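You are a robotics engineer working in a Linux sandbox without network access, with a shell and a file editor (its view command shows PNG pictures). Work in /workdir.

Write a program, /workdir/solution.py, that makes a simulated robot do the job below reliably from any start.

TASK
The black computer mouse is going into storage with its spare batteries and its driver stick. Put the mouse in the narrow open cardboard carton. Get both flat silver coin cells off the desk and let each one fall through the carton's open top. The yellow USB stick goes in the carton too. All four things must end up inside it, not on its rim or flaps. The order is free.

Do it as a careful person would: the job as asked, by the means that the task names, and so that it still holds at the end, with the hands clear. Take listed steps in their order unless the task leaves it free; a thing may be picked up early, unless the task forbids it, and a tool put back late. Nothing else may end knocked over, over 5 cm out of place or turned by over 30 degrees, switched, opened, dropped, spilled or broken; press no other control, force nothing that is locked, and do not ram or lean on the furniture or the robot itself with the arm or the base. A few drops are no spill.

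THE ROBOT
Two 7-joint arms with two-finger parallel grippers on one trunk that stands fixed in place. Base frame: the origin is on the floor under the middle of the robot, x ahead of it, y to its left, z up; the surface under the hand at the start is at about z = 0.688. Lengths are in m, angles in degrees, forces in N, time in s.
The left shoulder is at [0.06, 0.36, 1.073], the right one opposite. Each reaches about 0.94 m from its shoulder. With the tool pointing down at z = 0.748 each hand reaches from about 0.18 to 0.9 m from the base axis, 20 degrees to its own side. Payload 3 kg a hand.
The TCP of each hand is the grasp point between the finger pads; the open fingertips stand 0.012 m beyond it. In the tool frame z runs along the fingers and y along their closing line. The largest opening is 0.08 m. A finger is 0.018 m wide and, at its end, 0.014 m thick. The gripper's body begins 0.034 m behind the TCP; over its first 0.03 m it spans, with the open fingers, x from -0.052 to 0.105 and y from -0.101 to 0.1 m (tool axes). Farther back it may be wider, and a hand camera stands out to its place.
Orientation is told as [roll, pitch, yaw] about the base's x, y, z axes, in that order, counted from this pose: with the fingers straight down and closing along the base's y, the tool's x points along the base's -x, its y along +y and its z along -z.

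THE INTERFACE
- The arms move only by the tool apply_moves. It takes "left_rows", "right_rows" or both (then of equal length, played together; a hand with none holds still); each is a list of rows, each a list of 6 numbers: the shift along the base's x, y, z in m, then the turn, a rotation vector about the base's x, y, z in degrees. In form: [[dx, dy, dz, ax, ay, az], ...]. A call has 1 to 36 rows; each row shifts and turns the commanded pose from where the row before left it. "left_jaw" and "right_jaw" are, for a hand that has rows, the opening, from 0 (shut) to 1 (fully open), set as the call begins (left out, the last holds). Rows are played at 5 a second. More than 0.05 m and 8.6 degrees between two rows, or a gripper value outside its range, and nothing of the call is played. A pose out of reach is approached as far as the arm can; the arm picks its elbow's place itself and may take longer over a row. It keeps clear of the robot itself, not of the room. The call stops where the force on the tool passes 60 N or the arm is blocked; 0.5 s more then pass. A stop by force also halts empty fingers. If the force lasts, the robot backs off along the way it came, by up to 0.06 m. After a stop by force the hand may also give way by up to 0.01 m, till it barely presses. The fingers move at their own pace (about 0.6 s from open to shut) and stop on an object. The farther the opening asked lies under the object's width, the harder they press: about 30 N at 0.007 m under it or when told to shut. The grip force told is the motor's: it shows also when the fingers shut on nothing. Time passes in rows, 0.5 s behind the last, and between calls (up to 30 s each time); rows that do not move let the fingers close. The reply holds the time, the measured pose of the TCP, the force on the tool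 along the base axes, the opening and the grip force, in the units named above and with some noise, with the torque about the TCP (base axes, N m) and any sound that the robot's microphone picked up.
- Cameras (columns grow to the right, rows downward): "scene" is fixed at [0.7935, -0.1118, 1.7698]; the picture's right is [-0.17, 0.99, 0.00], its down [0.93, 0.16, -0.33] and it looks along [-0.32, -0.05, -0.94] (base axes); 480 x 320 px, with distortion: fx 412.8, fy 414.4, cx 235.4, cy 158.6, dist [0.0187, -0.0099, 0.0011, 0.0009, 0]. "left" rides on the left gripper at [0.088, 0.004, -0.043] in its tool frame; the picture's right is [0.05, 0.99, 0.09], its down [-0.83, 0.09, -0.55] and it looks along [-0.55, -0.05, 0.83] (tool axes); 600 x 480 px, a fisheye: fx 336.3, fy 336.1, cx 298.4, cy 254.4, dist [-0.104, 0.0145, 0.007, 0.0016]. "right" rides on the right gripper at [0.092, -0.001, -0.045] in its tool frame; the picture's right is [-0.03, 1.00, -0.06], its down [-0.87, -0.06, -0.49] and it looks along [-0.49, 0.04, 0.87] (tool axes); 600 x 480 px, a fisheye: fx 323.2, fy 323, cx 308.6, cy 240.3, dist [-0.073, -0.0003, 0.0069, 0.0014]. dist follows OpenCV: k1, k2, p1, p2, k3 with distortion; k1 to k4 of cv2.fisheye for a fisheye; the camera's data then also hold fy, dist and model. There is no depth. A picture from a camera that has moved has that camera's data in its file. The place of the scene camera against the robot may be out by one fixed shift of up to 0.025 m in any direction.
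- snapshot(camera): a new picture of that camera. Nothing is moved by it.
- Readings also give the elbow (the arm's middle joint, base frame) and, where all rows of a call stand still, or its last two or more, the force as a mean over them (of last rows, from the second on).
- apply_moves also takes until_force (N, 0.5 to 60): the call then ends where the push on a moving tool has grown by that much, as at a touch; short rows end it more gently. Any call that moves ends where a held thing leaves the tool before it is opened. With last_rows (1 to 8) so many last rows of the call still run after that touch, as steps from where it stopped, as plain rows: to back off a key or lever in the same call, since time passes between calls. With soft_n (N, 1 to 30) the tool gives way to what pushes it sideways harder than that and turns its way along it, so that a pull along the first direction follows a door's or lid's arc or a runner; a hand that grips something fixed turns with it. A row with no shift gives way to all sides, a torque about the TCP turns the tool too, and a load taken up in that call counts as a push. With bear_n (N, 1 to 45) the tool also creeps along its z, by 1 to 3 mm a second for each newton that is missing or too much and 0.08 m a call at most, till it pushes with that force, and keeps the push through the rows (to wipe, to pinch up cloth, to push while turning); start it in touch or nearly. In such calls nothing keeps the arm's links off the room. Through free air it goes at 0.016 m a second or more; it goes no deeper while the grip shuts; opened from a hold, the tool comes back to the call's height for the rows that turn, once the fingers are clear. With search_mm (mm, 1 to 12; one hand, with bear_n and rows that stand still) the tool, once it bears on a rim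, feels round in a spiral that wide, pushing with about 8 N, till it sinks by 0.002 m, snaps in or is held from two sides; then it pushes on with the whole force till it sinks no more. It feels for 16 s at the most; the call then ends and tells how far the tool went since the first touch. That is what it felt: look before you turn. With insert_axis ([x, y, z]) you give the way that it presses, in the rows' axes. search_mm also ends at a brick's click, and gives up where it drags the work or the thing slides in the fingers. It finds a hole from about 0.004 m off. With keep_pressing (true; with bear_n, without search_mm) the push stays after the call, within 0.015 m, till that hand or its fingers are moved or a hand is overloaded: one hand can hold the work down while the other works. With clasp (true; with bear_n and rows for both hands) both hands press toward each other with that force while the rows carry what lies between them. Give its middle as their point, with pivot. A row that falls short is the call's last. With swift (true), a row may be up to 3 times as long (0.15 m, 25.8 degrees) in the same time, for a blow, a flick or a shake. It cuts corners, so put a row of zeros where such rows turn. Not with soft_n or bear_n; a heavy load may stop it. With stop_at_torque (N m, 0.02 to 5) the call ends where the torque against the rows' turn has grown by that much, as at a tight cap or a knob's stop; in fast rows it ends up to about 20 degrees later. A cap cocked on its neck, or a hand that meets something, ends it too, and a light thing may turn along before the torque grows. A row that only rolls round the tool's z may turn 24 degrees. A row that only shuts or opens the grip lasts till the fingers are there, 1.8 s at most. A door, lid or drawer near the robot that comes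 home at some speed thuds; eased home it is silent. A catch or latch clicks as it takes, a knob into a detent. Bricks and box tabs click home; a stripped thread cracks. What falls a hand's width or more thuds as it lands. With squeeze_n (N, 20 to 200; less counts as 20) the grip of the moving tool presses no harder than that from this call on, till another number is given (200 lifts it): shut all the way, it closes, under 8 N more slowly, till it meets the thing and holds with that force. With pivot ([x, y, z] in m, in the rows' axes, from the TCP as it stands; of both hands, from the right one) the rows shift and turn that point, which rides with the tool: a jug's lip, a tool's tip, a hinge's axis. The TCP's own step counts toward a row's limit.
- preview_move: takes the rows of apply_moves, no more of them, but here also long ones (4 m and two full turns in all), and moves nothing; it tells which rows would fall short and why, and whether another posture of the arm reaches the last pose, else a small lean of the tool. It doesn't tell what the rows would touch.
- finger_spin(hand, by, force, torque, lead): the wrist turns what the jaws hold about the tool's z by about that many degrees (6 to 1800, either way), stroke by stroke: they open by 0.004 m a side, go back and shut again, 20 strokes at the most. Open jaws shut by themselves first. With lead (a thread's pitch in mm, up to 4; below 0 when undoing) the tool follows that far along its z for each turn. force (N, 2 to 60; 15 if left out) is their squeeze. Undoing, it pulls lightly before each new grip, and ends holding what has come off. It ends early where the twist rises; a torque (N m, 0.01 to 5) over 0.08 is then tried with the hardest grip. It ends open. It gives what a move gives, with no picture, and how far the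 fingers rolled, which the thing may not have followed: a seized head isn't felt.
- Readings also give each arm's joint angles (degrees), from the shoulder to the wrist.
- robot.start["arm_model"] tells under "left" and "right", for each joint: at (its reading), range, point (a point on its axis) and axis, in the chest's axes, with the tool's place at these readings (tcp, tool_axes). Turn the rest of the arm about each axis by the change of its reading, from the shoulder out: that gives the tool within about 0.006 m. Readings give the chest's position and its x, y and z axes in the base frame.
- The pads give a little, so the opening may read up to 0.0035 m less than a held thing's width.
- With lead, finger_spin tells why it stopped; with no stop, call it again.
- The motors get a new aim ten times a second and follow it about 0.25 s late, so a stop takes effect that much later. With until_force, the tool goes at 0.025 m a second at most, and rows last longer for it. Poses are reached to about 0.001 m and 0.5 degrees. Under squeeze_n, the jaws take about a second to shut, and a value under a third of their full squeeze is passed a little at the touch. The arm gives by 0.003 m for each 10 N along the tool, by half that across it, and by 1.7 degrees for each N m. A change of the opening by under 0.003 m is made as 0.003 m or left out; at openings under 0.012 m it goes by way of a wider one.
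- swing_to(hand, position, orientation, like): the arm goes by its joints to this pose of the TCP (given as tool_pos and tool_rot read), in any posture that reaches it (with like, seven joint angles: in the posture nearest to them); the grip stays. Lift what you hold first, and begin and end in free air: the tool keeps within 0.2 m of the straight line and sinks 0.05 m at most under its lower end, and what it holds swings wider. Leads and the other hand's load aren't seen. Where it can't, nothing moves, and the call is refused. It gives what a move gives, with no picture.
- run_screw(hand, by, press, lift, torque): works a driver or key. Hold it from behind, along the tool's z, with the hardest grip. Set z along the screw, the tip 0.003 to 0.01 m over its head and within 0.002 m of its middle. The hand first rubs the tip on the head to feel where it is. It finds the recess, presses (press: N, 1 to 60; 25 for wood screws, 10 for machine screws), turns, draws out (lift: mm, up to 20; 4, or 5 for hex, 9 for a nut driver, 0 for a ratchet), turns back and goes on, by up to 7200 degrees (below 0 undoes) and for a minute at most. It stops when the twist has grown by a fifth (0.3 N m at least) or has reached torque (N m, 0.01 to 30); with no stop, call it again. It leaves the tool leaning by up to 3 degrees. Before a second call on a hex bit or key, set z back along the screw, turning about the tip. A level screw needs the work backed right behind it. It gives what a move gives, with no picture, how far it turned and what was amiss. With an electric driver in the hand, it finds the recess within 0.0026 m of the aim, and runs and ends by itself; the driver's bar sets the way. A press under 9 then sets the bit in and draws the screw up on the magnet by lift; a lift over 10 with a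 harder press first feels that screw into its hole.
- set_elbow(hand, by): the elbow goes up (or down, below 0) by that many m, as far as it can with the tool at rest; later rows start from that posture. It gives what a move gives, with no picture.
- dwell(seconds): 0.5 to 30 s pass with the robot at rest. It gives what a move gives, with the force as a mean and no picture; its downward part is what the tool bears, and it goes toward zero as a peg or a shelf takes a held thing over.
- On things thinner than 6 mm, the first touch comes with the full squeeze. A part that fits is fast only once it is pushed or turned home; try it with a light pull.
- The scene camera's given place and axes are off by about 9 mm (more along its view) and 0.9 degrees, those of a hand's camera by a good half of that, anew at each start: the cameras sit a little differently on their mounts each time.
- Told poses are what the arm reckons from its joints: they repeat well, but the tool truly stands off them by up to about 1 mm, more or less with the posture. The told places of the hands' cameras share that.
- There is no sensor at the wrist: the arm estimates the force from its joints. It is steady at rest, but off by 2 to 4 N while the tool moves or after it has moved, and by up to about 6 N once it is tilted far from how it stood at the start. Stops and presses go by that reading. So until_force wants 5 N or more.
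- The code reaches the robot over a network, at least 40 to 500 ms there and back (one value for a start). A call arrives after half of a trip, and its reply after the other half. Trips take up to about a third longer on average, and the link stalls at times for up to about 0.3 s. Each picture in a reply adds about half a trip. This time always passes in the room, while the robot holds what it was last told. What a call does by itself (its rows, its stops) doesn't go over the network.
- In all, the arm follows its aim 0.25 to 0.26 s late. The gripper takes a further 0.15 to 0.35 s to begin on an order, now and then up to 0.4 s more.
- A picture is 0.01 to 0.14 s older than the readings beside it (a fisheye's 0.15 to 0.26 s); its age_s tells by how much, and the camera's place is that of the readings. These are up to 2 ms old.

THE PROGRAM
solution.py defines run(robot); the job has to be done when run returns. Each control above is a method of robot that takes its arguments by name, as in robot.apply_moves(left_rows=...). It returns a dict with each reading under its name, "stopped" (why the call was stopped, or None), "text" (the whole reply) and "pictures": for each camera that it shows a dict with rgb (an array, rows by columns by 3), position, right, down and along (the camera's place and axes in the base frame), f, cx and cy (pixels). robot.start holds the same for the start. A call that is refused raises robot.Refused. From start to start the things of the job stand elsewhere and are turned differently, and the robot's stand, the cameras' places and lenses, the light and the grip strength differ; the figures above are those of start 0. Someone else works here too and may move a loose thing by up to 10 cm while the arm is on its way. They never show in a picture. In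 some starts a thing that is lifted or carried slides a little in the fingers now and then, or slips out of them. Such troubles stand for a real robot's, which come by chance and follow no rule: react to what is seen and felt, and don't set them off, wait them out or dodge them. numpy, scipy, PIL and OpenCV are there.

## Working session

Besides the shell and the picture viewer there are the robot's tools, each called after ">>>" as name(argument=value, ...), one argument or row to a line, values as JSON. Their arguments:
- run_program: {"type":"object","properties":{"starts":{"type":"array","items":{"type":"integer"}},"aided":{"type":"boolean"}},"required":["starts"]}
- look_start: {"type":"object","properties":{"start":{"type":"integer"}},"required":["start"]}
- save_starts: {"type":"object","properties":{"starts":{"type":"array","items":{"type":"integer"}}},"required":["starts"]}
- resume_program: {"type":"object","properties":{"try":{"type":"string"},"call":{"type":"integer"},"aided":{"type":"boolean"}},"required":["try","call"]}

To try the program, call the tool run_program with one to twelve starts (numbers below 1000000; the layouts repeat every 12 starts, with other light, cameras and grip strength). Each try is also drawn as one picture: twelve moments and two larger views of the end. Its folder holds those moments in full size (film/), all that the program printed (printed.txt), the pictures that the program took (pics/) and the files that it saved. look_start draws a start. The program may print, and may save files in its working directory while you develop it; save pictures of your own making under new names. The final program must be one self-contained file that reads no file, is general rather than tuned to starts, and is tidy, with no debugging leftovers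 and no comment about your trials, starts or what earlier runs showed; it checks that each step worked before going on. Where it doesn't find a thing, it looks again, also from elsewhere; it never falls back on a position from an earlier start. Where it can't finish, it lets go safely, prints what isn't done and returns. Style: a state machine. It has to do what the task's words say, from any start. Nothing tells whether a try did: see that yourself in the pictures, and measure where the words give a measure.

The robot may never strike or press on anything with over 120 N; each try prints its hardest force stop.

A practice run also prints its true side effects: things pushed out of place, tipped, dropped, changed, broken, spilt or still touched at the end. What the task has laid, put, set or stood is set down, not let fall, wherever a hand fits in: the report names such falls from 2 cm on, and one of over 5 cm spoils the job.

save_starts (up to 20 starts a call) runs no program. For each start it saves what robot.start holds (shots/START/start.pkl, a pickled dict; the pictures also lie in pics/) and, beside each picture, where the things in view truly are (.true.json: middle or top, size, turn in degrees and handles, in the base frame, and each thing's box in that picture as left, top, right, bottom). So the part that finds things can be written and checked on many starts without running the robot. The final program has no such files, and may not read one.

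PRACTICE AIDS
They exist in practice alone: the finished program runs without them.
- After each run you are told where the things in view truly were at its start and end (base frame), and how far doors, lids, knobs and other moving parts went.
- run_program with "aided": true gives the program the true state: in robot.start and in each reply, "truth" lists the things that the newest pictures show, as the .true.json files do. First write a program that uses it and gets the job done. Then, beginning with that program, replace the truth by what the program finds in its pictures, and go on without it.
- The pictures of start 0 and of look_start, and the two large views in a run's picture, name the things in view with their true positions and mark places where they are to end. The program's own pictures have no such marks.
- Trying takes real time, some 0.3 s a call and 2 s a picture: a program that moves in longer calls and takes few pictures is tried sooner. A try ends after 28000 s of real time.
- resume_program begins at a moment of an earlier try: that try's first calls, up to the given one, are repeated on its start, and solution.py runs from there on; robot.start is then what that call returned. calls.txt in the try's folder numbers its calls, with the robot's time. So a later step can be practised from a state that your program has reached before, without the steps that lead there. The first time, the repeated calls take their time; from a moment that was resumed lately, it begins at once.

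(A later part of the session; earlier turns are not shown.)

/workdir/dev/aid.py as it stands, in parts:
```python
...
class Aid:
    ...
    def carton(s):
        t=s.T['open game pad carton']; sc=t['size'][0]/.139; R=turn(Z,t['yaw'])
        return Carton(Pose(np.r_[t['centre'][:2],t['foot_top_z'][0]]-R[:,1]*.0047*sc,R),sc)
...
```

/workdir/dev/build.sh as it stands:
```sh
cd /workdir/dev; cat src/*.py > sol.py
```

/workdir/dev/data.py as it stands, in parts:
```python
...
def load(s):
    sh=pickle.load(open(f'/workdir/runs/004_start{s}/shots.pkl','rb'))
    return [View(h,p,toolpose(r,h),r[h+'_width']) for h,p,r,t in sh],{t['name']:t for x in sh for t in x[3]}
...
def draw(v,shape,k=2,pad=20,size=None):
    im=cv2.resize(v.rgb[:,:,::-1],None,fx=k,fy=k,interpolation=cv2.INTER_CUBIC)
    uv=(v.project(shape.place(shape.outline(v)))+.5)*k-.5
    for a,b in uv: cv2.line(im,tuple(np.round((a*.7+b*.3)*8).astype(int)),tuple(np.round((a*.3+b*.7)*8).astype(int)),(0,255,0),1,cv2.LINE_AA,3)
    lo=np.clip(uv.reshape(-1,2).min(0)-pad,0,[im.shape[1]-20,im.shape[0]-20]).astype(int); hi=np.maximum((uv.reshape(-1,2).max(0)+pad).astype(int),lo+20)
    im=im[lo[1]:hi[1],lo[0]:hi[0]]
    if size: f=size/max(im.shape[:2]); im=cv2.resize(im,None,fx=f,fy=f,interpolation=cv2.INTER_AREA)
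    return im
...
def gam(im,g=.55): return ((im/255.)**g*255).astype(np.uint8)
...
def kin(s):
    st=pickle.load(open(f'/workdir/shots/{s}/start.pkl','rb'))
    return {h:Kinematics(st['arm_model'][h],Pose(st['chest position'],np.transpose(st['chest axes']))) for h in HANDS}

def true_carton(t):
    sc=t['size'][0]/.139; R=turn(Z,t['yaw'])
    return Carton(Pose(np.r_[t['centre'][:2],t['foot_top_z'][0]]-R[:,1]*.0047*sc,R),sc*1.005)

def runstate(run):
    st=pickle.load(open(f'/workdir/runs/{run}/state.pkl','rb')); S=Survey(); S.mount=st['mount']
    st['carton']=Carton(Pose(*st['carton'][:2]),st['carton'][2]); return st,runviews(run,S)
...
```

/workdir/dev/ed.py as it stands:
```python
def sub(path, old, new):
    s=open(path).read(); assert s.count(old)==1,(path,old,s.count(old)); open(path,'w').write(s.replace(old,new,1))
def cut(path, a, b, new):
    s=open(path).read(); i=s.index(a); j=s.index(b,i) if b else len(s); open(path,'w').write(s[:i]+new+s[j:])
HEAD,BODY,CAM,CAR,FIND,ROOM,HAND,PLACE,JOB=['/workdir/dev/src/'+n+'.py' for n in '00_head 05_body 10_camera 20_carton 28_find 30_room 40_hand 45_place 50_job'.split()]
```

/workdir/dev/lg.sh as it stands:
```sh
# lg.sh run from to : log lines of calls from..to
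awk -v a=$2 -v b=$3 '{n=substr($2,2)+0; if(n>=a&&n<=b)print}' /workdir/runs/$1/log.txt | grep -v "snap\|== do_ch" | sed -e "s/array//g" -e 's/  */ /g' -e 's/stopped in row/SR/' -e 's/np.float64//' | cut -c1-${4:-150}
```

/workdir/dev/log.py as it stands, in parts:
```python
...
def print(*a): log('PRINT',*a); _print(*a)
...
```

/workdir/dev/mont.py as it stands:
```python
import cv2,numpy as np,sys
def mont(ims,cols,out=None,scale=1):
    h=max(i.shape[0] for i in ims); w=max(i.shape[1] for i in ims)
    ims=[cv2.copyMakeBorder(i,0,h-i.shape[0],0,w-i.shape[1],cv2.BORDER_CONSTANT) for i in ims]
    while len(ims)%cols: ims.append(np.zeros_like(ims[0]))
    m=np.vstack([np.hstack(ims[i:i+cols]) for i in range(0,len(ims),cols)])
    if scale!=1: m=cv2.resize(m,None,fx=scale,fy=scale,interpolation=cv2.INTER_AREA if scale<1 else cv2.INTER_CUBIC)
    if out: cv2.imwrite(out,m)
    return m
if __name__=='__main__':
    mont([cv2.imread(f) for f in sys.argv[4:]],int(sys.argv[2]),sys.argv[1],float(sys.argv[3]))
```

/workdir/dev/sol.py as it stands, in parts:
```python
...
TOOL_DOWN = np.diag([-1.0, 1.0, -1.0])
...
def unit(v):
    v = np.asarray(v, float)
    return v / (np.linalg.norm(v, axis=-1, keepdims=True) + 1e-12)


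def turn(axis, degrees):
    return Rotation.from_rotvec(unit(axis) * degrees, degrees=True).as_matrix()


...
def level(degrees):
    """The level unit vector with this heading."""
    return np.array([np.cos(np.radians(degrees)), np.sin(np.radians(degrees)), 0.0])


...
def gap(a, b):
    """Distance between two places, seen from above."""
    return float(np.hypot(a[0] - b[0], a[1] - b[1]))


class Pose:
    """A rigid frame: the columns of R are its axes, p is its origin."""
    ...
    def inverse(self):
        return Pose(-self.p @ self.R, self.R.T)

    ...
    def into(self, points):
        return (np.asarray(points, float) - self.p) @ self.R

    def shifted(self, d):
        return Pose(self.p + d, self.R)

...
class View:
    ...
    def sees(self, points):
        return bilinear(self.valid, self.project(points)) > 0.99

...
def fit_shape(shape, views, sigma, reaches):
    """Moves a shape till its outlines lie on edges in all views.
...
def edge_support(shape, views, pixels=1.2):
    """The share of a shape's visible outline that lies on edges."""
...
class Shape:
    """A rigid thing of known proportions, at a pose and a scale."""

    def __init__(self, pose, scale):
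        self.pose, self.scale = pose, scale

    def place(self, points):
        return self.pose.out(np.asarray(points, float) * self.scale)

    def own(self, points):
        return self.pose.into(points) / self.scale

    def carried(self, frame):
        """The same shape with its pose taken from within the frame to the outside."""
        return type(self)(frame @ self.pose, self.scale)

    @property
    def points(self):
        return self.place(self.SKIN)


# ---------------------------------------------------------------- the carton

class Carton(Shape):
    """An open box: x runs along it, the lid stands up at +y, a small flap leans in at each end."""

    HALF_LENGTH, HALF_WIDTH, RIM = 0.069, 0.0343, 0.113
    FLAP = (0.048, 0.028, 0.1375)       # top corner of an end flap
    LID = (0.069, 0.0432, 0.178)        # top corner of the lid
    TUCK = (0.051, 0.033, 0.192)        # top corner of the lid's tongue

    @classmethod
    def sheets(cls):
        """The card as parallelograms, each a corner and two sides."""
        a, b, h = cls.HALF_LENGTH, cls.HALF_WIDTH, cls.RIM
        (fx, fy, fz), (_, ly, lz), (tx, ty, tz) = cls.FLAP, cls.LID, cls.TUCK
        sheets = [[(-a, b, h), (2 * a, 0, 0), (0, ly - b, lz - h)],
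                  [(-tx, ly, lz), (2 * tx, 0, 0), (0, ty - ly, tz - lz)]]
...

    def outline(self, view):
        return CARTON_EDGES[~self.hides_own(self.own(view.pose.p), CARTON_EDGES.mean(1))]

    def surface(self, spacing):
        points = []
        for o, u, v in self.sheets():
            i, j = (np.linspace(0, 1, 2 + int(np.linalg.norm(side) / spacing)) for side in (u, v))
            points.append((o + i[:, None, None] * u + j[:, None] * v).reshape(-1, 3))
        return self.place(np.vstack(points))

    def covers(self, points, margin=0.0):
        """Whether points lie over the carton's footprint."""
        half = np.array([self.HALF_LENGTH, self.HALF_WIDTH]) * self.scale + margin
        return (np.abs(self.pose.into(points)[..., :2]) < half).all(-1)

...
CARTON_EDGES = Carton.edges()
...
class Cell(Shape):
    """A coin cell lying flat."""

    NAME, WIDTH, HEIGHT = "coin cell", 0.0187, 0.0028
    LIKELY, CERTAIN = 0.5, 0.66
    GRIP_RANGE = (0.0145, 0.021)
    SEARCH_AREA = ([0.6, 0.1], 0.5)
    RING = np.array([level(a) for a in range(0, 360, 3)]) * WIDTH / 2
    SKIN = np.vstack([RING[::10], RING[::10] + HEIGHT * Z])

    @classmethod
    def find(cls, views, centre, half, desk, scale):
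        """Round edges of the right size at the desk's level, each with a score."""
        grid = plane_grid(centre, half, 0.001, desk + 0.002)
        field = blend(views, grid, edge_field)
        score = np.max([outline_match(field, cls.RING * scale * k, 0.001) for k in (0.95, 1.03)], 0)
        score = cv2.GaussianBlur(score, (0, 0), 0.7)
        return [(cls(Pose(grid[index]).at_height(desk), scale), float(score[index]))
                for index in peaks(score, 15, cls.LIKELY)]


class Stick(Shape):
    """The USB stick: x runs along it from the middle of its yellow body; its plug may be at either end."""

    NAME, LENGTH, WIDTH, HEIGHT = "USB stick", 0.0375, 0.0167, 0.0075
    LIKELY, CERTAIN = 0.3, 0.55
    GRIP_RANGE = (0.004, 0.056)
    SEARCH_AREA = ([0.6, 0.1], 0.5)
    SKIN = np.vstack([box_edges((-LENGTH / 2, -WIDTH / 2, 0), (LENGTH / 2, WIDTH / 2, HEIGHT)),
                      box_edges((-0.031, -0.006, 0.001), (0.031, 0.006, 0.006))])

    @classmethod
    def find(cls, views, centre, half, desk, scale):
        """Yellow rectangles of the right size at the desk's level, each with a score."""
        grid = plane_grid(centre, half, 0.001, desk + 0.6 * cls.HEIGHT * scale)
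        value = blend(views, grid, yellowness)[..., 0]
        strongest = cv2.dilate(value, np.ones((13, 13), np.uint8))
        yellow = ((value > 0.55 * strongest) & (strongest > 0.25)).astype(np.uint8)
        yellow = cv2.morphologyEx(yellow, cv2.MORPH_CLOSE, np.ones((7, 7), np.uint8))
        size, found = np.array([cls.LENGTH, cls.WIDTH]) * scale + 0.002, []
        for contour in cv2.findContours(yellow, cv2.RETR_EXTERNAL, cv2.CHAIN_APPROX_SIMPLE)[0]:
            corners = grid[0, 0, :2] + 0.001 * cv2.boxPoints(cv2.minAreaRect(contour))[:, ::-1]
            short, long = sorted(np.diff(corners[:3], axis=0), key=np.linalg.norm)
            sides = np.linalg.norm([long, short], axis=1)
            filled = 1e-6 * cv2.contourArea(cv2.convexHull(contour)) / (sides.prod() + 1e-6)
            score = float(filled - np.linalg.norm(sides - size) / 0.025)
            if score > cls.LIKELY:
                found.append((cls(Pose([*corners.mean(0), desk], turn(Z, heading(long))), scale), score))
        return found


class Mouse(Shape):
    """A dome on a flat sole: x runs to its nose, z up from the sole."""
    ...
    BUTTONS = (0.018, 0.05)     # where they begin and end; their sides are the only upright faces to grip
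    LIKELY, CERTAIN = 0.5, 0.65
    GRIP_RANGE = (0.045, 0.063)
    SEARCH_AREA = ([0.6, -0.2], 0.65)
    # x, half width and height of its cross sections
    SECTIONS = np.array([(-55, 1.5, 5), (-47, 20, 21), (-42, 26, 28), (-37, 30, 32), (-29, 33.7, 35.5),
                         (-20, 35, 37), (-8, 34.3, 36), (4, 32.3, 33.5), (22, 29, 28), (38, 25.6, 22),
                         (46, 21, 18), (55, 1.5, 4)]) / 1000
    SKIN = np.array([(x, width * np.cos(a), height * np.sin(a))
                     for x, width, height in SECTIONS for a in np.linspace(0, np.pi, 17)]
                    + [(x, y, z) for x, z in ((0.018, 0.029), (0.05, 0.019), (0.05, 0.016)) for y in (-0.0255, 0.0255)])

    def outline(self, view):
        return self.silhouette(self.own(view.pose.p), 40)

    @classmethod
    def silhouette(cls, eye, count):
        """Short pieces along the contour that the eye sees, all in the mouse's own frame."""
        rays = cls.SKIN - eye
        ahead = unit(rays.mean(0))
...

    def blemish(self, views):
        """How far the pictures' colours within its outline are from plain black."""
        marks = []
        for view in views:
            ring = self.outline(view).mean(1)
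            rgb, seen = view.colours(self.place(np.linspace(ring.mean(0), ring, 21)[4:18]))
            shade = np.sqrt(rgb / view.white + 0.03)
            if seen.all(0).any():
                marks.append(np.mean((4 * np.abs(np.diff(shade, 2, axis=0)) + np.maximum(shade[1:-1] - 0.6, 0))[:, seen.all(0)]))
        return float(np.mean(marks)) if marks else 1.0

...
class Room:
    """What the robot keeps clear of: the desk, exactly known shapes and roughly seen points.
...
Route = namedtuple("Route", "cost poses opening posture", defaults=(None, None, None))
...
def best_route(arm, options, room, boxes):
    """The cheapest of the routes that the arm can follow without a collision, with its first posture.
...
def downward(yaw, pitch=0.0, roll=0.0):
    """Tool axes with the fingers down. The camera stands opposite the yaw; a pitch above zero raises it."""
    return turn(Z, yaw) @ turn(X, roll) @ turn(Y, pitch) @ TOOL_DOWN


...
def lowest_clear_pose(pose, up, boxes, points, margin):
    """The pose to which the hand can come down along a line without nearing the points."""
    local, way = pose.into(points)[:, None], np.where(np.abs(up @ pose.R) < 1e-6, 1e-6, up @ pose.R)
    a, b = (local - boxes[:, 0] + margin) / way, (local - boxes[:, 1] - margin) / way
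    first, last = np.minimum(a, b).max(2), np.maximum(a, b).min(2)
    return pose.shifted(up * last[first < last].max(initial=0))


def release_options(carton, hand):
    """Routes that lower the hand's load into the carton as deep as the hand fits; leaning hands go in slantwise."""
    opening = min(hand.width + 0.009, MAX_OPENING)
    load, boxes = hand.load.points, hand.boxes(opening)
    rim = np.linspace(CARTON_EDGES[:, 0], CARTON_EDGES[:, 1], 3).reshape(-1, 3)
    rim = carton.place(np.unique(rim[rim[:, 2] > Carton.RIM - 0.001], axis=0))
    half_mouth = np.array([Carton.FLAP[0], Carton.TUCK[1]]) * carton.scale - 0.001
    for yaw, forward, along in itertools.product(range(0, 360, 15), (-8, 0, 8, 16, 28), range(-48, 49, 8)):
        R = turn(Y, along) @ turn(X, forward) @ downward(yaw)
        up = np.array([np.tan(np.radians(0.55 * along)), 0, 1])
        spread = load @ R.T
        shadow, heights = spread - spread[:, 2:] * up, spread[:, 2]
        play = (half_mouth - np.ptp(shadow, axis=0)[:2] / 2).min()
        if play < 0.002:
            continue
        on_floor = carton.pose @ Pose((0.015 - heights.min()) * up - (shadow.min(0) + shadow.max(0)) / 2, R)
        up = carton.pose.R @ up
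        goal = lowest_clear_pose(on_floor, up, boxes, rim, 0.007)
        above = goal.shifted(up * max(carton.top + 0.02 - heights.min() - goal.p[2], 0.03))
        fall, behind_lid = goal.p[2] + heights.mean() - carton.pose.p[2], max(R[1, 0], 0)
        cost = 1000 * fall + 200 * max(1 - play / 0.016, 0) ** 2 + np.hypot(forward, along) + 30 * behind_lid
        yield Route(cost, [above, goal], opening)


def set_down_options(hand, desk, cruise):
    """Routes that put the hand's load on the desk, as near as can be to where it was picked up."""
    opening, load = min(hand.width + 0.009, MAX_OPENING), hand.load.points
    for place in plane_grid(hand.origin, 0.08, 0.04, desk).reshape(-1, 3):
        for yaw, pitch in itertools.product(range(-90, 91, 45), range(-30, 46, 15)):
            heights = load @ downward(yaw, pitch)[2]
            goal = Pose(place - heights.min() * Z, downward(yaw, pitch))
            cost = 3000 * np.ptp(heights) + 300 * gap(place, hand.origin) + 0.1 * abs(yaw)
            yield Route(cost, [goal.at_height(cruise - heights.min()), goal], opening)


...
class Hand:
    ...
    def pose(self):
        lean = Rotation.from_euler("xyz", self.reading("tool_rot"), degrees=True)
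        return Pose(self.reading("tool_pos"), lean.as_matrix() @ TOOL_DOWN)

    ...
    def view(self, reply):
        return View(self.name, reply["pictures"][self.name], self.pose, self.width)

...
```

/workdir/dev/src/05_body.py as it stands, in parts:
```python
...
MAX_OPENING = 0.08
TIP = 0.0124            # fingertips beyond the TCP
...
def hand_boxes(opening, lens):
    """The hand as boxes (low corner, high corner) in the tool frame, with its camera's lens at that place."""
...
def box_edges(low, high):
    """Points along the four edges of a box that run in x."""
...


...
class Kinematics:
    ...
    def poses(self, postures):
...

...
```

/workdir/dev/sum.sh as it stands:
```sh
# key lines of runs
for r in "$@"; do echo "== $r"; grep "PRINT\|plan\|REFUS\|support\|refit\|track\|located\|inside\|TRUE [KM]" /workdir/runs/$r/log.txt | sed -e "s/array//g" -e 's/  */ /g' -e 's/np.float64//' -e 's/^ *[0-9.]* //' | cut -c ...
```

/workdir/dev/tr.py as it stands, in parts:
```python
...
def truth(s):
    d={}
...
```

```bash
cd /workdir && grep "TRUE [OCU]" runs/015_start11/log.txt | head -12 | cut -c1-120; sh dev/sum.sh 015_start7 | head -90
```

```text
   0.0 #0    TRUE O [0.638, 0.108, 0.771] 68.0 0
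   0.0 #0    TRUE C [0.782, 0.118, 0.771] -62.0 0
   0.0 #0    TRUE U [0.68, -0.037, 0.774] -51.0 90
 140.2 #64    TRUE U [0.741, -0.006, 0.774] -96.0 90
 219.2 #105    TRUE U [0.782, -0.008, 0.774] 85.0 90
 312.9 #155    TRUE C [0.741, -0.009, 0.771] -61.0 0
 389.3 #194    TRUE C [0.789, -0.013, 0.78] -36.0 0
== 015_start7
#0 TRUE M [0.599, -0.653, 0.797] -82.0 0
#0 TRUE K [0.867, -0.008, 0.883] -14.0 1
#37 > plan (0, '[0.608, 0.099, 0.79][0, 0, 0]', (0.035), [25, 11, 0, 107, 0, 61, 25]) 0.1s
#48 > plan (207, '[0.784, 0.006, 0.936][0, 48, 166]', 0.028, [23, 27, 0, 102, -57, 8, -117]) 1.3s
#50 PRINT release: the coin cell slipped out of the fingers
#56 > plan (0, '[0.653, 0.078, 0.79][0, 0, 0]', (0.035), [25, 20, 0, 95, 0, 65, 25]) 0.1s
#67 > plan (209, '[0.784, 0.007, 0.936][0, -48, -14]', 0.028, [23, 27, 0, 102, -57, 8, 63]) 1.3s
#73 carton support [0.48 0.8 ]
#76 carton support [0.71]
#84 inside 0 [0. 0. 0.665]
#95 > plan (14, '[0.731, 0.028, 0.791][0, -8, -15]', (0.035), [27, 31, 0, 80, -2, 61, 13]) 0.5s
#107 > plan (208, '[0.786, 0.007, 0.939][-16, -46, 8]', 0.028, [23, 27, 0, 102, -56, 8, 77]) 1.3s
#112 carton support [0.44 0.74]
#115 carton support [0.73]
#123 inside 0 [0. 0.008 0.64 ]
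#134 > plan (22, '[0.739, 0.016, 0.792][0, -21, -15]', (0.035), [28, 23, 0, 97, -7, 40, 18]) 0.8s
#146 > plan (213, '[0.779, 0.01, 0.934][-34, 36, 128]', 0.028, [25, 26, 0, 101, -66, 18, -137]) 1.5s
#154 carton support [0.74 0.79]
#157 carton support [0.72]
#162 inside 0 [0. 0.002 0.707]
#173 > plan (16, '[0.732, 0.019, 0.792][0, -15, -15]', (0.035), [28, 26, 0, 90, -4, 49, 15]) 0.6s
#185 > plan (211, '[0.787, 0.007, 0.94][-16, -46, 8]', 0.028, [23, 27, 0, 101, -56, 8, 77]) 1.4s
#190 carton support [0.42 0.76]
#193 carton support [0.73]
#201 inside 0 [0. 0.001 0.637]
#212 > plan (25, '[0.743, 0.02, 0.792][0, -21, -15]', (0.035), [28, 24, 0, 96, -7, 40, 17]) 0.8s
#224 PRINT pick: the coin cell slipped out of the fingers
#232 > plan (11, '[0.727, 0.024, 0.791][0, -8, -15]', (0.035), [27, 30, 0, 81, -2, 61, 13]) 0.4s
#243 > plan (208, '[0.785, 0.008, 0.938][-16, -46, 8]', 0.028, [23, 27, 0, 102, -57, 8, 77]) 1.4s
#248 carton support [0.45 0.75]
#251 carton support [0.75]
#259 inside 0 [0. 0.015 0.666]
#270 > plan (20, '[0.736, 0.018, 0.792][0, -15, -15]', (0.035), [28, 27, 0, 89, -4, 50, 15]) 0.7s
#282 PRINT pick: the coin cell slipped out of the fingers
#289 > plan (7, '[0.713, 0.024, 0.79][0, 0, 0]', (0.035), [27, 37, 0, 69, 0, 75, 27]) 0.1s
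#300 > plan (210, '[0.784, 0.007, 0.937][0, 48, 166]', 0.028, [23, 27, 0, 102, -57, 8, -117]) 1.6s
#308 carton support [0.72 0.77]
#311 carton support [0.74]
#316 inside 0 [0. 0.029 0.643]
#327 > plan (27, '[0.745, 0.015, 0.792][0, -25, -15]', (0.035), [28, 22, 0, 100, -10, 34, 20]) 1.0s
#339 > plan (211, '[0.781, 0.009, 0.93][-16, 46, 144]', 0.028, [23, 26, 0, 103, -60, 8, -130]) 1.5s
#347 carton support [0.67 0.75]
#350 carton support [0.76]
#355 inside 0 [0. 0.002 0.681]
#366 > plan (28, '[0.746, 0.016, 0.792][0, -25, -15]', (0.035), [28, 22, 0, 100, -10, 34, 20]) 1.0s
#378 > plan (215, '[0.788, 0.007, 0.942][-16, -46, 8]', 0.028, [23, 27, 0, 101, -55, 8, 76]) 1.5s
#383 carton support [0.37 0.73]
#386 carton support [0.7]
#394 inside 0 [0. 0.006 0.65 ]
#405 > plan (8, '[0.719, 0.01, 0.791][0, -8, 0]', (0.035), [29, 31, 0, 80, -4, 62, 31]) 0.2s
#417 PRINT pick: the coin cell slipped out of the fingers
#426 > plan (6, '[0.708, 0.01, 0.79][0, 0, 0]', (0.035), [28, 37, 0, 68, 0, 75, 28]) 0.1s
#437 > plan (208, '[0.784, 0.007, 0.936][0, 48, 166]', 0.028, [23, 27, 0, 102, -57, 8, -117]) 1.3s
#445 carton support [0.67 0.78]
#448 carton support [0.76]
#453 inside 0 [0. 0.04 0.648]
#464 > plan (16, '[0.732, 0.019, 0.792][0, -15, -15]', (0.035), [28, 26, 0, 90, -4, 49, 15]) 0.6s
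#476 > plan (212, '[0.782, 0.009, 0.931][-16, 46, 144]', 0.028, [23, 26, 0, 103, -59, 8, -130]) 1.4s
#484 carton support [0.67 0.72]
#487 carton support [0.7]
#492 inside 0 [0. 0.016 0.647]
#503 > plan (23, '[0.741, 0.019, 0.792][0, -21, -15]', (0.035), [28, 23, 0, 96, -7, 40, 17]) 0.8s
#515 > plan (213, '[0.798, 0.005, 0.954][-16, -37, 24]', 0.028, [27, 31, 0, 92, -40, 25, 77]) 1.5s
#520 carton support [0.58 0.74]
#523 carton support [0.74]
#531 inside 0 [0. 0. 0.678]
#542 > plan (37, '[0.753, 0.013, 0.793][0, -31, -15]', (0.035), [27, 21, 0, 104, -15, 25, 25]) 1.4s
#554 > plan (213, '[0.798, 0.005, 0.955][-16, -37, 24]', 0.028, [26, 31, 0, 92, -40, 25, 77]) 1.5s
#559 carton support [0.58 0.76]
#562 carton support [0.75]
#570 inside 0 [0.001 0.102 0.641]
#581 > plan (13, '[0.726, 0.011, 0.791][0, -8, -15]', (0.035), [28, 32, 0, 79, -2, 62, 14]) 0.5s
#593 > plan (207, '[0.785, 0.007, 0.938][-16, -46, 8]', 0.028, [23, 27, 0, 102, -57, 8, 77]) 1.2s
#594 PRINT release: the coin cell slipped out of the fingers
#600 inside 0 [0.001 0.026 0.623]
#609 > plan (31, '[0.747, 0.008, 0.793][0, -28, -15]', (0.035), [28, 22, 0, 102, -13, 30, 23]) 1.2s
#621 > plan (212, '[0.797, 0.006, 0.954][-16, -37, 24]', 0.028, [26, 31, 0, 92, -40, 25, 77]) 1.7s
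#626 carton support [0.61 0.73]
#629 carton support [0.73]
#637 inside 0 [0.001 0.005 0.667]
#648 > plan (8, '[0.713, 0.01, 0.791][0, -8, 0]', (0.035), [29, 30, 0, 81, -4, 62, 31]) 0.2s
#660 > plan (207, '[0.785, 0.007, 0.939][-16, -46, 8]', 0.028, [23, 27, 0, 102, -57, 8, 77]) 1.2s
#665 carton support [0.48 0.75]
#668 carton support [0.76]
#676 inside 0 [0. 0.005 0.613]
#687 > plan (18, '[0.735, 0.017, 0.792][0, -15, -15]', (0.035), [28, 27, 0, 89, -4, 50, 15]) 0.6s
#699 > plan (211, '[0.781, 0.009, 0.931][-16, 46, 144]', 0.028, [23, 26, 0, 103, -59, 8, -130]) 1.5s
#702 PRINT release: the coin cell slipped out of the fingers
#705 inside 0 [0.001 0.023 0.675]
```

```bash
cd /workdir && sh dev/sum.sh 015_start2 | head -32; sh dev/sum.sh 015_start3 | head -50
```

```text
== 015_start2
#0 TRUE M [0.676, -0.359, 0.818] -78.0 0
#0 TRUE K [0.798, 0.316, 0.908] 127.0 0
#39 > plan (12, '[0.706, 0.246, 0.811][0, -8, 15]', (0.036), [11, 13, 0, 103, -4, 57, 28]) 0.5s
#51 > plan (198, '[0.8, 0.318, 0.984][0, 0, -143]', 0.029, [3, 39, 0, 64, 0, 78, -140]) 0.7s
#58 carton support [0.75 0.93]
#61 carton support [0.91]
#66 inside 1 [0. 0. 0.689]
#73 > plan (20, '[0.664, 0.236, 0.812][0, 15, -67]', (0.033), [17, 20, 0, 89, -12, 80, -47]) 0.1s
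#85 > plan (218, '[0.758, 0.382, 0.97][12, -38, -72]', 0.027, [-12, 15, 0, 105, 47, 53, -107]) 1.0s
#91 carton support [0.82 0.88]
#94 carton support [0.89]
#100 inside 1 [0. 0.006 0.689]
#108 > plan (11, '[0.69, 0.429, 0.811][0, -8, -5]', (0.033), [-7, 9, 0, 109, 2, 54, -13]) 0.1s
#120 > plan (216, '[0.752, 0.386, 0.963][16, -46, -75]', 0.027, [-15, 13, 0, 108, 58, 54, -117]) 0.7s
#126 carton support [0.8 0.85]
#129 carton support [0.88]
#135 inside 1 [0. 0.001 0.701]
#143 > plan (5, '[0.7, 0.459, 0.81][0, 0, -87]', (0.033), [-9, 17, 0, 95, 0, 68, -96]) 0.1s
#156 > plan (216, '[0.749, 0.39, 0.966][23, -44, -74]', 0.027, [-13, 10, 0, 114, 63, 44, -120]) 0.9s
#162 carton support [0.8 0.85]
#165 carton support [0.91]
#171 inside 1 [0. 0.02 0.728]
#179 > plan (9, '[0.703, 0.445, 0.811][0, -8, -18]', (0.033), [-9, 11, 0, 105, 4, 56, -30]) 0.1s
#191 > plan (214, '[0.752, 0.386, 0.962][16, -46, -75]', 0.027, [-15, 13, 0, 108, 58, 54, -117]) 0.7s
#196 carton support [0.82 0.88]
#199 carton support [0.92]
#205 inside 1 [0. 0.01 0.756]
#213 > plan (59, '[0.735, 0.471, 0.81][0, 0, -45]', 0.08, [-47, 34, 50, 83, -26, 75, -40]) 0.3s
#226 > plan (201, '[0.803, 0.32, 0.984][0, 0, -143]', 0.065, [3, 39, 0, 63, 0, 78, -140]) 0.6s
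#232 carton support [0.77 0.93]
#235 carton support [0.92]
== 015_start3
#0 TRUE M [0.519, -0.329, 0.805] -77.0 0
#0 TRUE K [0.69, 0.49, 0.892] 87.0 2
#37 > plan (1, '[0.424, 0.279, 0.797][0, 0, 0]', (0.035), [13, -30, 0, 151, 0, 60, 13]) 0.1s
#48 > plan (182, '[0.7, 0.488, 0.926][0, -29, 177]', 0.029, [-9, 46, 0, 52, -6, 111, -193]) 0.5s
#56 carton support [0.67 0.81]
#59 carton support [0.71]
#66 inside 1 [0.001 0. 0.527]
#73 > plan (1, '[0.488, 0.26, 0.797][0, 0, 34]', (0.033), [13, -18, 0, 140, 0, 58, 47]) 0.1s
#84 > plan (210, '[0.699, 0.474, 0.951][-29, -7, -120]', 0.027, [-5, 42, 0, 59, -12, 107, -127]) 0.7s
#91 carton support [0.64 0.78]
#94 carton support [0.77]
#100 inside 1 [0.021 0.183 0.545]
#115 > plan (1, '[0.427, 0.208, 0.797][0, 0, -22]', (0.035), [23, -25, 0, 147, 0, 59, 0]) 0.1s
#126 > plan (182, '[0.7, 0.488, 0.926][-8, -28, -166]', 0.028, [-9, 46, 0, 52, -6, 111, -178]) 0.5s
#133 carton support [0.61 0.75]
#136 carton support [0.72]
#143 inside 2 [0.008 0.036 0.577]
#180 PRINT search: the left hand fell short of its aim (out of reach)
#249 > plan (26, '[0.541, -0.325, 0.81][0, -8, 14]', 0.08, [97, 56, -122, 120, 51, 90, -48]) 0.1s
#254 track [ 0.5215 -0.328 0.7843] 11.5 0.75 1.128
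#257 track [ 0.5224 -0.3289 0.7843] 13.4 0.8 1.128
#269 refit [0.4993 0.0609 1.1232] 51 [24. -1. 20.] 0.78 2
#278 refit [0.4987 0.0653 1.119 ] 47 [50. -0. 30.] 0.74 4
#280 > plan (156, '[0.688, 0.487, 0.969][0, -1, 177]', 0.066, [-11, 16, 0, 87, 0, 78, -194]) 0.3s
#286 carton support [0.71 0.8 ]
#286 refit [0.6947 0.4875 1.0907] 83 [49. -0. 31.] 0.96 1
#286 PRINT release: the mouse has shifted in the fingers
#293 TRUE M [0.65, 0.407, 1.175] 150.0 75 ('left', ([ 5., 0., 53.]), ([ 5., 1., 54.]))
#298 carton located 0.76 [-0.0006 -0.0006 0.0001 -0.0498 0.5675 -0.0338]
#298 > plan (168, '[0.69, 0.486, 0.968][0, -2, 177]', 0.066, [-11, 17, 0, 85, 0, 79, -194]) 0.3s
#306 carton support [0.71 0.77]
#306 refit [0.6999 0.4868 1.0887] 83 [52. -0. 32.] 0.92 1
#310 carton support [0.8]
#311 TRUE M [0.692, 0.513, 0.84] -103.0 112
#311 TRUE K [0.694, 0.493, 0.892] 83.0 1
#317 inside 0 [0. 0.379 0.511]
#324 PRINT pick: the right hand finds no free way to the mouse
#324 REFUSED swing_to it found no way there; nothing moved [ 67. 32. -0. 70. -3. 59. -172.] [47.3, 48.3, 6.0, 31.2, -1.2, 80.
#325 PRINT inspect: the right hand fell short of its aim (out of reach)
#325 REFUSED swing_to it found no way there; nothing moved [ 67. 32. -0. 70. -3. 59. -172.] [48.0, 34.5, 10.0, 59.8, 3.5, 66.
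#326 PRINT inspect: the right hand fell short of its aim (out of reach)
#326 REFUSED swing_to it found no way there; nothing moved [ 67. 32. -0. 70. -3. 59. -172.] [47.8, 34.5, 10.2, 59.6, 3.9, 66.
#327 PRINT inspect: the right hand fell short of its aim (out of reach)
#327 REFUSED swing_to it found no way there; nothing moved [ 67. 32. -0. 70. -3. 59. -172.] [47.8, 34.5, 10.2, 59.6, 3.9, 66.
#328 PRINT inspect: the right hand fell short of its aim (out of reach)
#328 REFUSED swing_to it found no way there; nothing moved [ 67. 32. -0. 70. -3. 59. -172.] [47.8, 34.6, 10.2, 59.6, 3.9, 66.
#329 PRINT inspect: the right hand fell short of its aim (out of reach)
#329 REFUSED swing_to it found no way there; nothing moved [ 67. 32. -0. 70. -3. 59. -172.] [47.8, 34.6, 10.2, 59.6, 3.9, 66.
#330 PRINT inspect: the right hand fell short of its aim (out of reach)
```

```bash
cd /workdir
cat dev/t.py | head -50; python3 - <<'EOF'
import pickle
T=pickle.load(open('/workdir/dev/cache/truth.pkl','rb'))
print(type(T[0]), list(T[0])[:40] if isinstance(T[0],dict) else None)
EOF
ls dev/cache
```

```text
from data import *
st,V=runstate('010_start7'); s=st['carton'].scale; print(s)
def rp(p): return '%s%s'%(np.round(p.p*1e3).tolist(),np.round(Rotation.from_matrix(p.R).as_rotvec(degrees=True)).astype(int).tolist())
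ims=[]
for views,h,prior in (([61,62],'right',Pose([.007,0,.016],downward(0))),([63,64],'right',Pose([.007,0,.016],downward(0))),([65,66],'left',Pose([.04,0,.01],downward(180,-90))),([67],'left',Pose([.04,0,.02],downward(180,-90)))):
    vs=[V[i] for i in views if i<len(V)]; tool=toolpose(vs[-1].r,h); print([v.hand for v in vs],[v.r['time'] for v in vs],[(v.T['mouse']['centre'],v.T['mouse']['tilt']) for v in vs if 'mouse' in v.T][:1])
    res=[]; t=time.time()
    for dx,dz,pitch in itertools.product((0,-.008),(0,-.008,-.016),(0,-.2,.2)):
        m=Mouse((tool@prior.inverse()).nudged([dx,0,dz,0,pitch,0]),s)
        f=fit_shape(m,vs,[0.004, 0.001, 0.004, 0.02, 0.1, 0.02, 0.002],(14,9,5,3)); res.append((edge_support(f,vs),f))
    res.sort(key=lambda x:-x[0]); print(time.time()-t)
    for sc,f in res[:3]+res[8:9]: print('  %.2f'%sc,f.place([0,0,.0185]),np.degrees(np.arccos(f.pose.R[2,2])).round(1),np.round(f.pose.into(tool.p)*1e3))
    ims+=[gam(draw(v,res[0][1],size=380),.6) for v in vs]
mont(ims,4,'/workdir/dev/a.png')
<class 'dict'> ['mouse', 'open game pad carton', 'old coin cell', 'coin cell', 'usb stick', 'monitor screen', 'front keyboard h key', 'front keyboard n key', 'front keyboard b key', 'front keyboard j key', 'front keyboard space key', 'front keyboard y key', 'front keyboard g key', 'front keyboard u key', 'front keyboard m key', 'front keyboard v key', 'front keyboard seven key', 'front keyboard eight key', 'front keyboard six key', 'front keyboard f six key', 'front keyboard f five key', 'front keyboard i key', 'front keyboard t key', 'microphone gain knob', 'front keyboard right alt key', 'front keyboard function key', 'front keyboard dot key', 'front keyboard slash key', 'front keyboard menu key', 'front keyboard comma key', 'front keyboard semicolon key',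 'front keyboard l key', 'front keyboard quote key', 'front keyboard left alt key', 'front keyboard x key', 'front keyboard z key', 'front keyboard s key', 'front keyboard c key', 'front keyboard system key', 'front keyboard d key']
0.pkl
1.pkl
10.pkl
11.pkl
2.pkl
3.pkl
4.pkl
5.pkl
6.pkl
7.pkl
8.pkl
9.pkl
cartons.pkl
truth.pkl
```

View /workdir/runs/015_start3/film.png

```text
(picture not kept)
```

```bash
cd /workdir && cat > dev/e.py <<'EOF'
exec(open('/workdir/dev/ed.py').read())
cut(ROOM,"def release_options","def set_down_options",'''def release_options(carton, hand):
    """Routes that lower the hand's load into the carton as deep as the hand fits.

    A long load that leans goes in slantwise, along a line through the middle of the mouth."""
    opening = min(hand.width + 0.009, MAX_OPENING)
    load, boxes = hand.load.points, hand.boxes(opening)
    rim = np.linspace(CARTON_EDGES[:, 0], CARTON_EDGES[:, 1], 3).reshape(-1, 3)
    rim = carton.place(np.unique(rim[rim[:, 2] > Carton.RIM - 0.001], axis=0))
    mouth = np.array([Carton.FLAP[0], Carton.TUCK[1], Carton.FLAP[2]]) * carton.scale - 0.001
    for yaw, forward, along in itertools.product(range(0, 360, 15), (-8, 0, 8, 16, 28), range(-40, 41, 8)):
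        R = turn(Y, along) @ turn(X, forward) @ downward(yaw)
        spread = load @ R.T
        heights = spread[:, 2]
        slant = np.array([np.tan(np.radians(0.55 * along)) * (np.ptp(heights) > 0.07), 0, 1])
        shadow = spread - spread[:, 2:] * slant
        play = (mouth - np.ptp(shadow, axis=0) / 2)[:2].min()
        if play < 0.002:
            continue
        in_mouth = Pose(mouth[2] * Z - (shadow.min(0) + shadow.max(0)) / 2, R)
        on_floor = carton.pose @ in_mouth.shifted((0.015 - heights.min() - mouth[2]) * slant)
        up = carton.pose.R @ slant
        goal = lowest_clear_pose(on_floor, up, boxes, rim, 0.007)
        above = goal.shifted(up * max(carton.top + 0.02 - heights.min() - goal.p[2], 0.03))
        fall, behind_lid = goal.p[2] + heights.mean() - carton.pose.p[2], max(R[1, 0], 0)
        cost = 1000 * fall + 200 * max(1 - play / 0.016, 0) ** 2 + np.hypot(forward, along) + 30 * behind_lid
        yield Route(cost, [above, goal], opening)


''')
EOF
python3 dev/e.py && sh dev/build.sh && cat > dev/t.py <<'EOF'
from data import *
T=pickle.load(open('cache/truth.pkl','rb'))
class H:
    lens=np.array([.092,0,-.045])
    def __init__(s,load,w): s.load,s.width=load,w
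    def boxes(s,o=None): return hand_boxes(s.width if o is None else o,s.lens)
for i in range(12):
    c=true_carton(T[i]['open game pad carton']); s=c.scale; K=kin(i); desk=c.pose.p[2]
    room=Room(desk,c.surface(.004),np.zeros((0,3)))
    out=[]
    for load,w in ((Cell(Pose([0,0,TIP],TOOL_DOWN),s),.0187*s),(Stick(Pose([0,0,TIP],TOOL_DOWN),s),.0167*s),(Mouse(Pose([.049,0,.019*s],downward(180,-90)).inverse(),s),.051*s)):
        h=H(load,w); r=best_route(K['left'],list(release_options(c,h)),room,h.boxes)
        if not r.poses: out.append('NONE'); continue
        g=r.poses[-1]; loc=c.pose.into(g.out(load.points))
        out.append('%d lean%d %s %s'%(r.cost,np.degrees(np.arccos(-g.R[2,2]-1e-9)),np.round(loc.min(0)*1e3).astype(int).tolist(),np.round(loc.max(0)*1e3).astype(int).tolist()[:2]))
    print(i,' | '.join(out))
EOF
cd dev && python3 t.py
```

```text
0 160 lean28 [-9, -9, 104] [9, 9] | 217 lean0 [-31, -8, 200] [31, 8] | 134 lean0 [-35, -19, 53] [35, 19]
1 164 lean28 [-10, -9, 121] [10, 9] | 199 lean28 [-32, -21, 131] [32, 21] | 142 lean0 [-37, -20, 60] [37, 20]
2 198 lean0 [-11, -11, 175] [11, 11] | 230 lean17 [-36, -11, 187] [36, 11] | 157 lean0 [-41, -22, 74] [41, 22]
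3 181 lean28 [-11, -10, 125] [11, 10] | 209 lean28 [-35, -10, 151] [35, 10] | 155 lean0 [-40, -21, 72] [40, 21]
4 200 lean0 [-11, -11, 176] [11, 11] | 234 lean8 [-36, -10, 206] [36, 10] | 158 lean0 [-41, -22, 75] [41, 22]
5 164 lean28 [-10, -9, 121] [10, 9] | 199 lean28 [-32, -21, 131] [32, 21] | 142 lean0 [-37, -20, 60] [37, 20]
6 183 lean29 [-11, -10, 128] [11, 10] | 214 lean28 [-37, -16, 154] [37, 16] | 166 lean0 [-41, -22, 75] [41, 22]
7 230 lean35 [-10, -10, 164] [10, 10] | 260 lean47 [-31, -15, 151] [31, 15] | 205 lean24 [-50, -21, 91] [47, 21]
8 172 lean29 [-11, -10, 124] [11, 10] | 205 lean28 [-35, -10, 148] [35, 10] | 151 lean0 [-39, -21, 69] [39, 21]
9 160 lean28 [-9, -9, 104] [9, 9] | 217 lean0 [-31, -8, 200] [31, 8] | 134 lean0 [-35, -19, 53] [35, 19]
10 163 lean28 [-9, -9, 120] [9, 9] | 197 lean28 [-31, -20, 129] [31, 20] | 141 lean0 [-36, -19, 58] [36, 19]
11 255 lean40 [-9, -10, 160] [9, 10] | 276 lean40 [-29, -15, 201] [29, 15] | 228 lean25 [-52, -24, 105] [43, 24]
```

```bash
cd /workdir && cat > dev/e.py <<'EOF'
exec(open('/workdir/dev/ed.py').read())
cut(FIND,"    def outline(self, view):\n        return self.silhouette","    def blemish","")
sub(CAR,'''    @property
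    def points(self):
        return self.place(self.SKIN)

''','''    @property
    def points(self):
        return self.place(self.SKIN)

    def outline(self, view):
        return self.silhouette(self.own(view.pose.p), self.PIECES)

    @classmethod
    def silhouette(cls, eye, count):
        """Short pieces along the contour of its body as the eye sees it, all in its own frame."""
        rays = cls.BODY - eye
        ahead = unit(rays.mean(0))
        flat = rays @ np.linalg.svd(ahead[None])[2][1:].T / np.maximum(rays @ ahead, 0.005)[:, None]
        ring = cls.BODY[ConvexHull(flat).vertices]
        ring = np.vstack([ring, ring[:1]])
        length = np.r_[0, np.cumsum(np.linalg.norm(np.diff(ring, axis=0), axis=1))]
        stops = (np.arange(count) + [[-0.5], [0], [0.5]]) % count * length[-1] / count
        before, here, after = np.stack([np.interp(stops, length, column) for column in ring.T], 2)
        return np.stack([here - (after - before) / 2, here + (after - before) / 2], 1)

''')
sub(CAR,'''    """A rigid thing of known proportions, at a pose and a scale."""
''','''    """A rigid thing of known proportions, at a pose and a scale.

    SKIN are points all over it, BODY those that make its outline, which is cut into so many PIECES."""
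''')
sub(FIND,"    SKIN = np.vstack([RING[::10], RING[::10] + HEIGHT * Z])\n","    SKIN = BODY = np.vstack([RING[::5], RING[::5] + HEIGHT * Z])\n    PIECES = 16\n")
sub(FIND,'''    SKIN = np.vstack([box_edges((-LENGTH / 2, -WIDTH / 2, 0), (LENGTH / 2, WIDTH / 2, HEIGHT)),
                      box_edges((-0.031, -0.006, 0.001), (0.031, 0.006, 0.006))])
''','''    BODY = box_edges((-LENGTH / 2, -WIDTH / 2, 0), (LENGTH / 2, WIDTH / 2, HEIGHT))
    SKIN = np.vstack([BODY, box_edges((-0.031, -0.006, 0.001), (0.031, 0.006, 0.006))])
    PIECES = 24
''')
sub(FIND,'''    SKIN = np.array([(x, width * np.cos(a), height * np.sin(a))
                     for x, width, height in SECTIONS for a in np.linspace(0, np.pi, 17)]
                    + [(x, y, z) for x, z in ((0.018, 0.029), (0.05, 0.019), (0.05, 0.016)) for y in (-0.0255, 0.0255)])
''','''    SKIN = BODY = np.array(
        [(x, y * np.cos(a), z * np.sin(a)) for x, y, z in SECTIONS for a in np.linspace(0, np.pi, 17)]
        + [(x, y, z) for x, z in ((0.018, 0.029), (0.05, 0.019), (0.05, 0.016)) for y in (-0.0255, 0.0255)])
    PIECES = 40
''')
EOF
python3 dev/e.py && sh dev/build.sh && cat >> dev/data.py <<'EOF'
def true_small(t,s,desk):
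    if 'cell' in t['name']: return Cell(Pose(np.r_[t['centre'][:2],desk]),s)
    R=turn(Z,t['yaw']+90); return Stick(Pose(np.r_[t['centre'][:2],desk]+R[:,0]*.0065*s,R),s)
EOF
cat > dev/t.py <<'EOF'
from data import *
rng=np.random.default_rng(0); P={Cell:[],Stick:[]}; N={Cell:[],Stick:[]}; ims=[]
for run in sys.argv[1:]:
    st,V=runstate(run); s=st['carton'].scale; desk=st['desk']
    for i,v in enumerate(V):
        if v.tool.p[2]>desk+.115: continue
        for n,t in v.T.items():
            if n not in('coin cell','old coin cell','usb stick'): continue
            th=true_small(t,s,desk); loc=v.tool.into(th.pose.p)
            if np.hypot(*loc[:2])>.02: continue
            def go(th):
                f=fit_shape(th,[v],[.003,.003,.0005,.002,.002,.05,.002],(12,7,4,3)); return f,edge_support(f,[v])
            f,sp=go(th.carried(Pose(np.r_[rng.normal(0,.001,2),0]))); P[type(th)].append((sp,gap(f.pose.p,th.pose.p)*1e3,(v.pose.p[2]-desk)*1e3))
            if sp<.6: ims.append(gam(draw(v,f,size=200,pad=30),.7))
            for k in range(8):
                o=th.carried(Pose(level(rng.uniform(0,360))*rng.uniform(.025,.07)))
                if v.sees(o.pose.p) and not st['carton'].covers(o.pose.p,.015): N[type(th)].append(go(o)[1])
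for k in P:
    p=np.array(P[k]); print(k.NAME,len(p),'support',np.round(np.percentile(p[:,0],[0,5,25,50]),2),'err',np.round(np.percentile(p[:,1],[50,90,100]),1),'neg',len(N[k]),np.round(np.percentile(N[k],[50,75,90,97,100]),2))
if ims: mont(ims[:24],6,'a.png')
print(len(ims))
EOF
cd dev && python3 t.py 015_start7 015_start11 015_start2 015_start3 010_start0 010_start7
```

```text
coin cell 104 support [0.61 0.67 0.74 0.78] err [3.5 5.5 8. ] neg 664 [0.51 0.57 0.63 0.68 0.82]
USB stick 54 support [0.62 0.69 0.77 0.83] err [2.3 4.6 6.6] neg 347 [0.49 0.55 0.61 0.66 0.75]
0
```

```bash
cd /workdir && sh dev/lg.sh 015_start3 172 181 170; sh dev/lg.sh 015_start3 317 326 220
```

```text
 304.3 #172 swing r [0.4322, -0.3901, 1.2766] [4, -6, 28] w 0.0799 F [-0.1, 2.0, 2.1] 
 306.4 #173 swing r [0.4206, -0.3997, 1.2755] [0, -15, 67] w 0.0799 F [-0.6, 2.4, 1.9] 
 308.4 #174 swing l [0.5552, 0.4514, 1.2342] [2, 0, -34] w 0.0286 F [-1.5, -1.4, -2.0] 
 310.3 #175 swing l [0.6675, 0.4832, 1.1927] [2, 3, -77] w 0.0286 F [-1.9, -0.3, -2.0] 
 312.1 #176 swing l [0.7791, 0.5159, 1.1507] [0, 5, -120] w 0.0286 F [-0.6, -0.5, -1.5] 
 315.5 #179 swing l [0.7223, 0.5454, 1.1514] [0, 4, -75] w 0.0286 F [0.0, 0.1, -1.7] 
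 317.3 #180 swing l [0.6675, 0.5613, 1.1488] [2, 7, -33] w 0.0286 F [-2.7, -24.1, -6.7] 
 317.3 #180 PRINT search: the left hand fell short of its aim (out of reach)
 317.3 #180 == do_recover
 317.3 #180 == do_search
 319.1 #181 swing l [0.5439, 0.4816, 1.2124] [5, -4, -10] w 0.0286 F [-1.1, -0.9, -1.2] 
 542.1 #317 inside 0 [0. 0.379 0.511]
 542.1 #317 == do_inspect
 545.2 #318 swing l [0.5914, 0.4263, 1.1641] [6, 2, -8] w 0.0661 F [-1.3, -1.1, -1.6] 
 547.2 #319 swing l [0.4191, 0.4001, 1.276] [0, -15, 14] w 0.0661 F [-0.3, 0.1, -2.8] 
 550.2 #320 swing r [0.4725, -0.181, 1.2535] [-14, -8, 126] w 0.0799 F [-0.2, 2.6, 1.8] 
 551.9 #321 swing r [0.5236, 0.0406, 1.2308] [-16, 9, -179] w 0.0799 F [0.2, 3.8, 2.5] 
 554.8 #322 swing r [0.5755, 0.2597, 1.2081] [0, 20, -120] w 0.0799 F [-1.8, 1.9, 2.8] 
 556.0 #324 > find ('mouse', [([0.5725, 0.4194], -177, 0.67), ([0.6234, 0.3236], 91, 0.61), ([0.6137, 0.4002], 91, 0.61), ([0.5324, 0.4145], -176, 0.61)]) 0.5s
 556.0 #324 == do_pick
 556.0 #324 PRINT pick: the right hand finds no free way to the mouse
 556.0 #324 == do_recover
 556.0 #324 == do_inspect
 556.0 #324 REFUSED swing_to it found no way there; nothing moved [ 67. 32. -0. 70. -3. 59. -172.] [47.3, 48.3, 6.0, 31.2, -1.2, 80.7, -189.4]
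 559.2 #325 apply r [0.4985, 0.2931, 1.1807] [-8, 20, -124] w 0.0799 F [31.7, -15.0, 4.2] 
 559.2 #325 PRINT inspect: the right hand fell short of its aim (out of reach)
 559.2 #325 == do_recover
 559.2 #325 == do_inspect
 559.2 #325 REFUSED swing_to it found no way there; nothing moved [ 67. 32. -0. 70. -3. 59. -172.] [48.0, 34.5, 10.0, 59.8, 3.5, 66.4, -183.5]
 560.4 #326 apply r [0.4974, 0.2942, 1.1813] [-9, 20, -124] w 0.0799 F [32.1, -13.5, 4.6] 
 560.4 #326 PRINT inspect: the right hand fell short of its aim (out of reach)
 560.4 #326 == do_recover
 560.4 #326 == do_inspect
 560.4 #326 REFUSED swing_to it found no way there; nothing moved [ 67. 32. -0. 70. -3. 59. -172.] [47.8, 34.5, 10.2, 59.6, 3.9, 66.5, -183.7]
```

```bash
cd /workdir && grep -n "#17[6-9]\|#18[0-4]" runs/015_start3/log.txt | grep snap; grep -n "^ *180\|^ *179" runs/015_start3/calls.txt | cut -c1-400; cat > dev/t.py <<'EOF'
from data import *
st,V=runstate('015_start3')
idx=[i for i,v in enumerate(V) if 305<v.r['time']<325]
print(idx,[V[i].r['left_joint angles'] for i in idx])
mont([V[i].rgb[:,:,::-1] for i in [2]+idx[:2]]+[V[-1].rgb[:,:,::-1]],2,'a.png')
EOF
cd dev && python3 t.py
```

```text
197: 313.3 #178   snap 44 left
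179:179 315.5 s swing_to
180:180 317.3 s swing_to
[44, 45] [[-12.6, 35.1, 2.3, 57.1, -5.3, 84.7, -130.2], [-8.4, -11.3, -1.2, 99.8, -8.6, 100.0, -45.5]]
```

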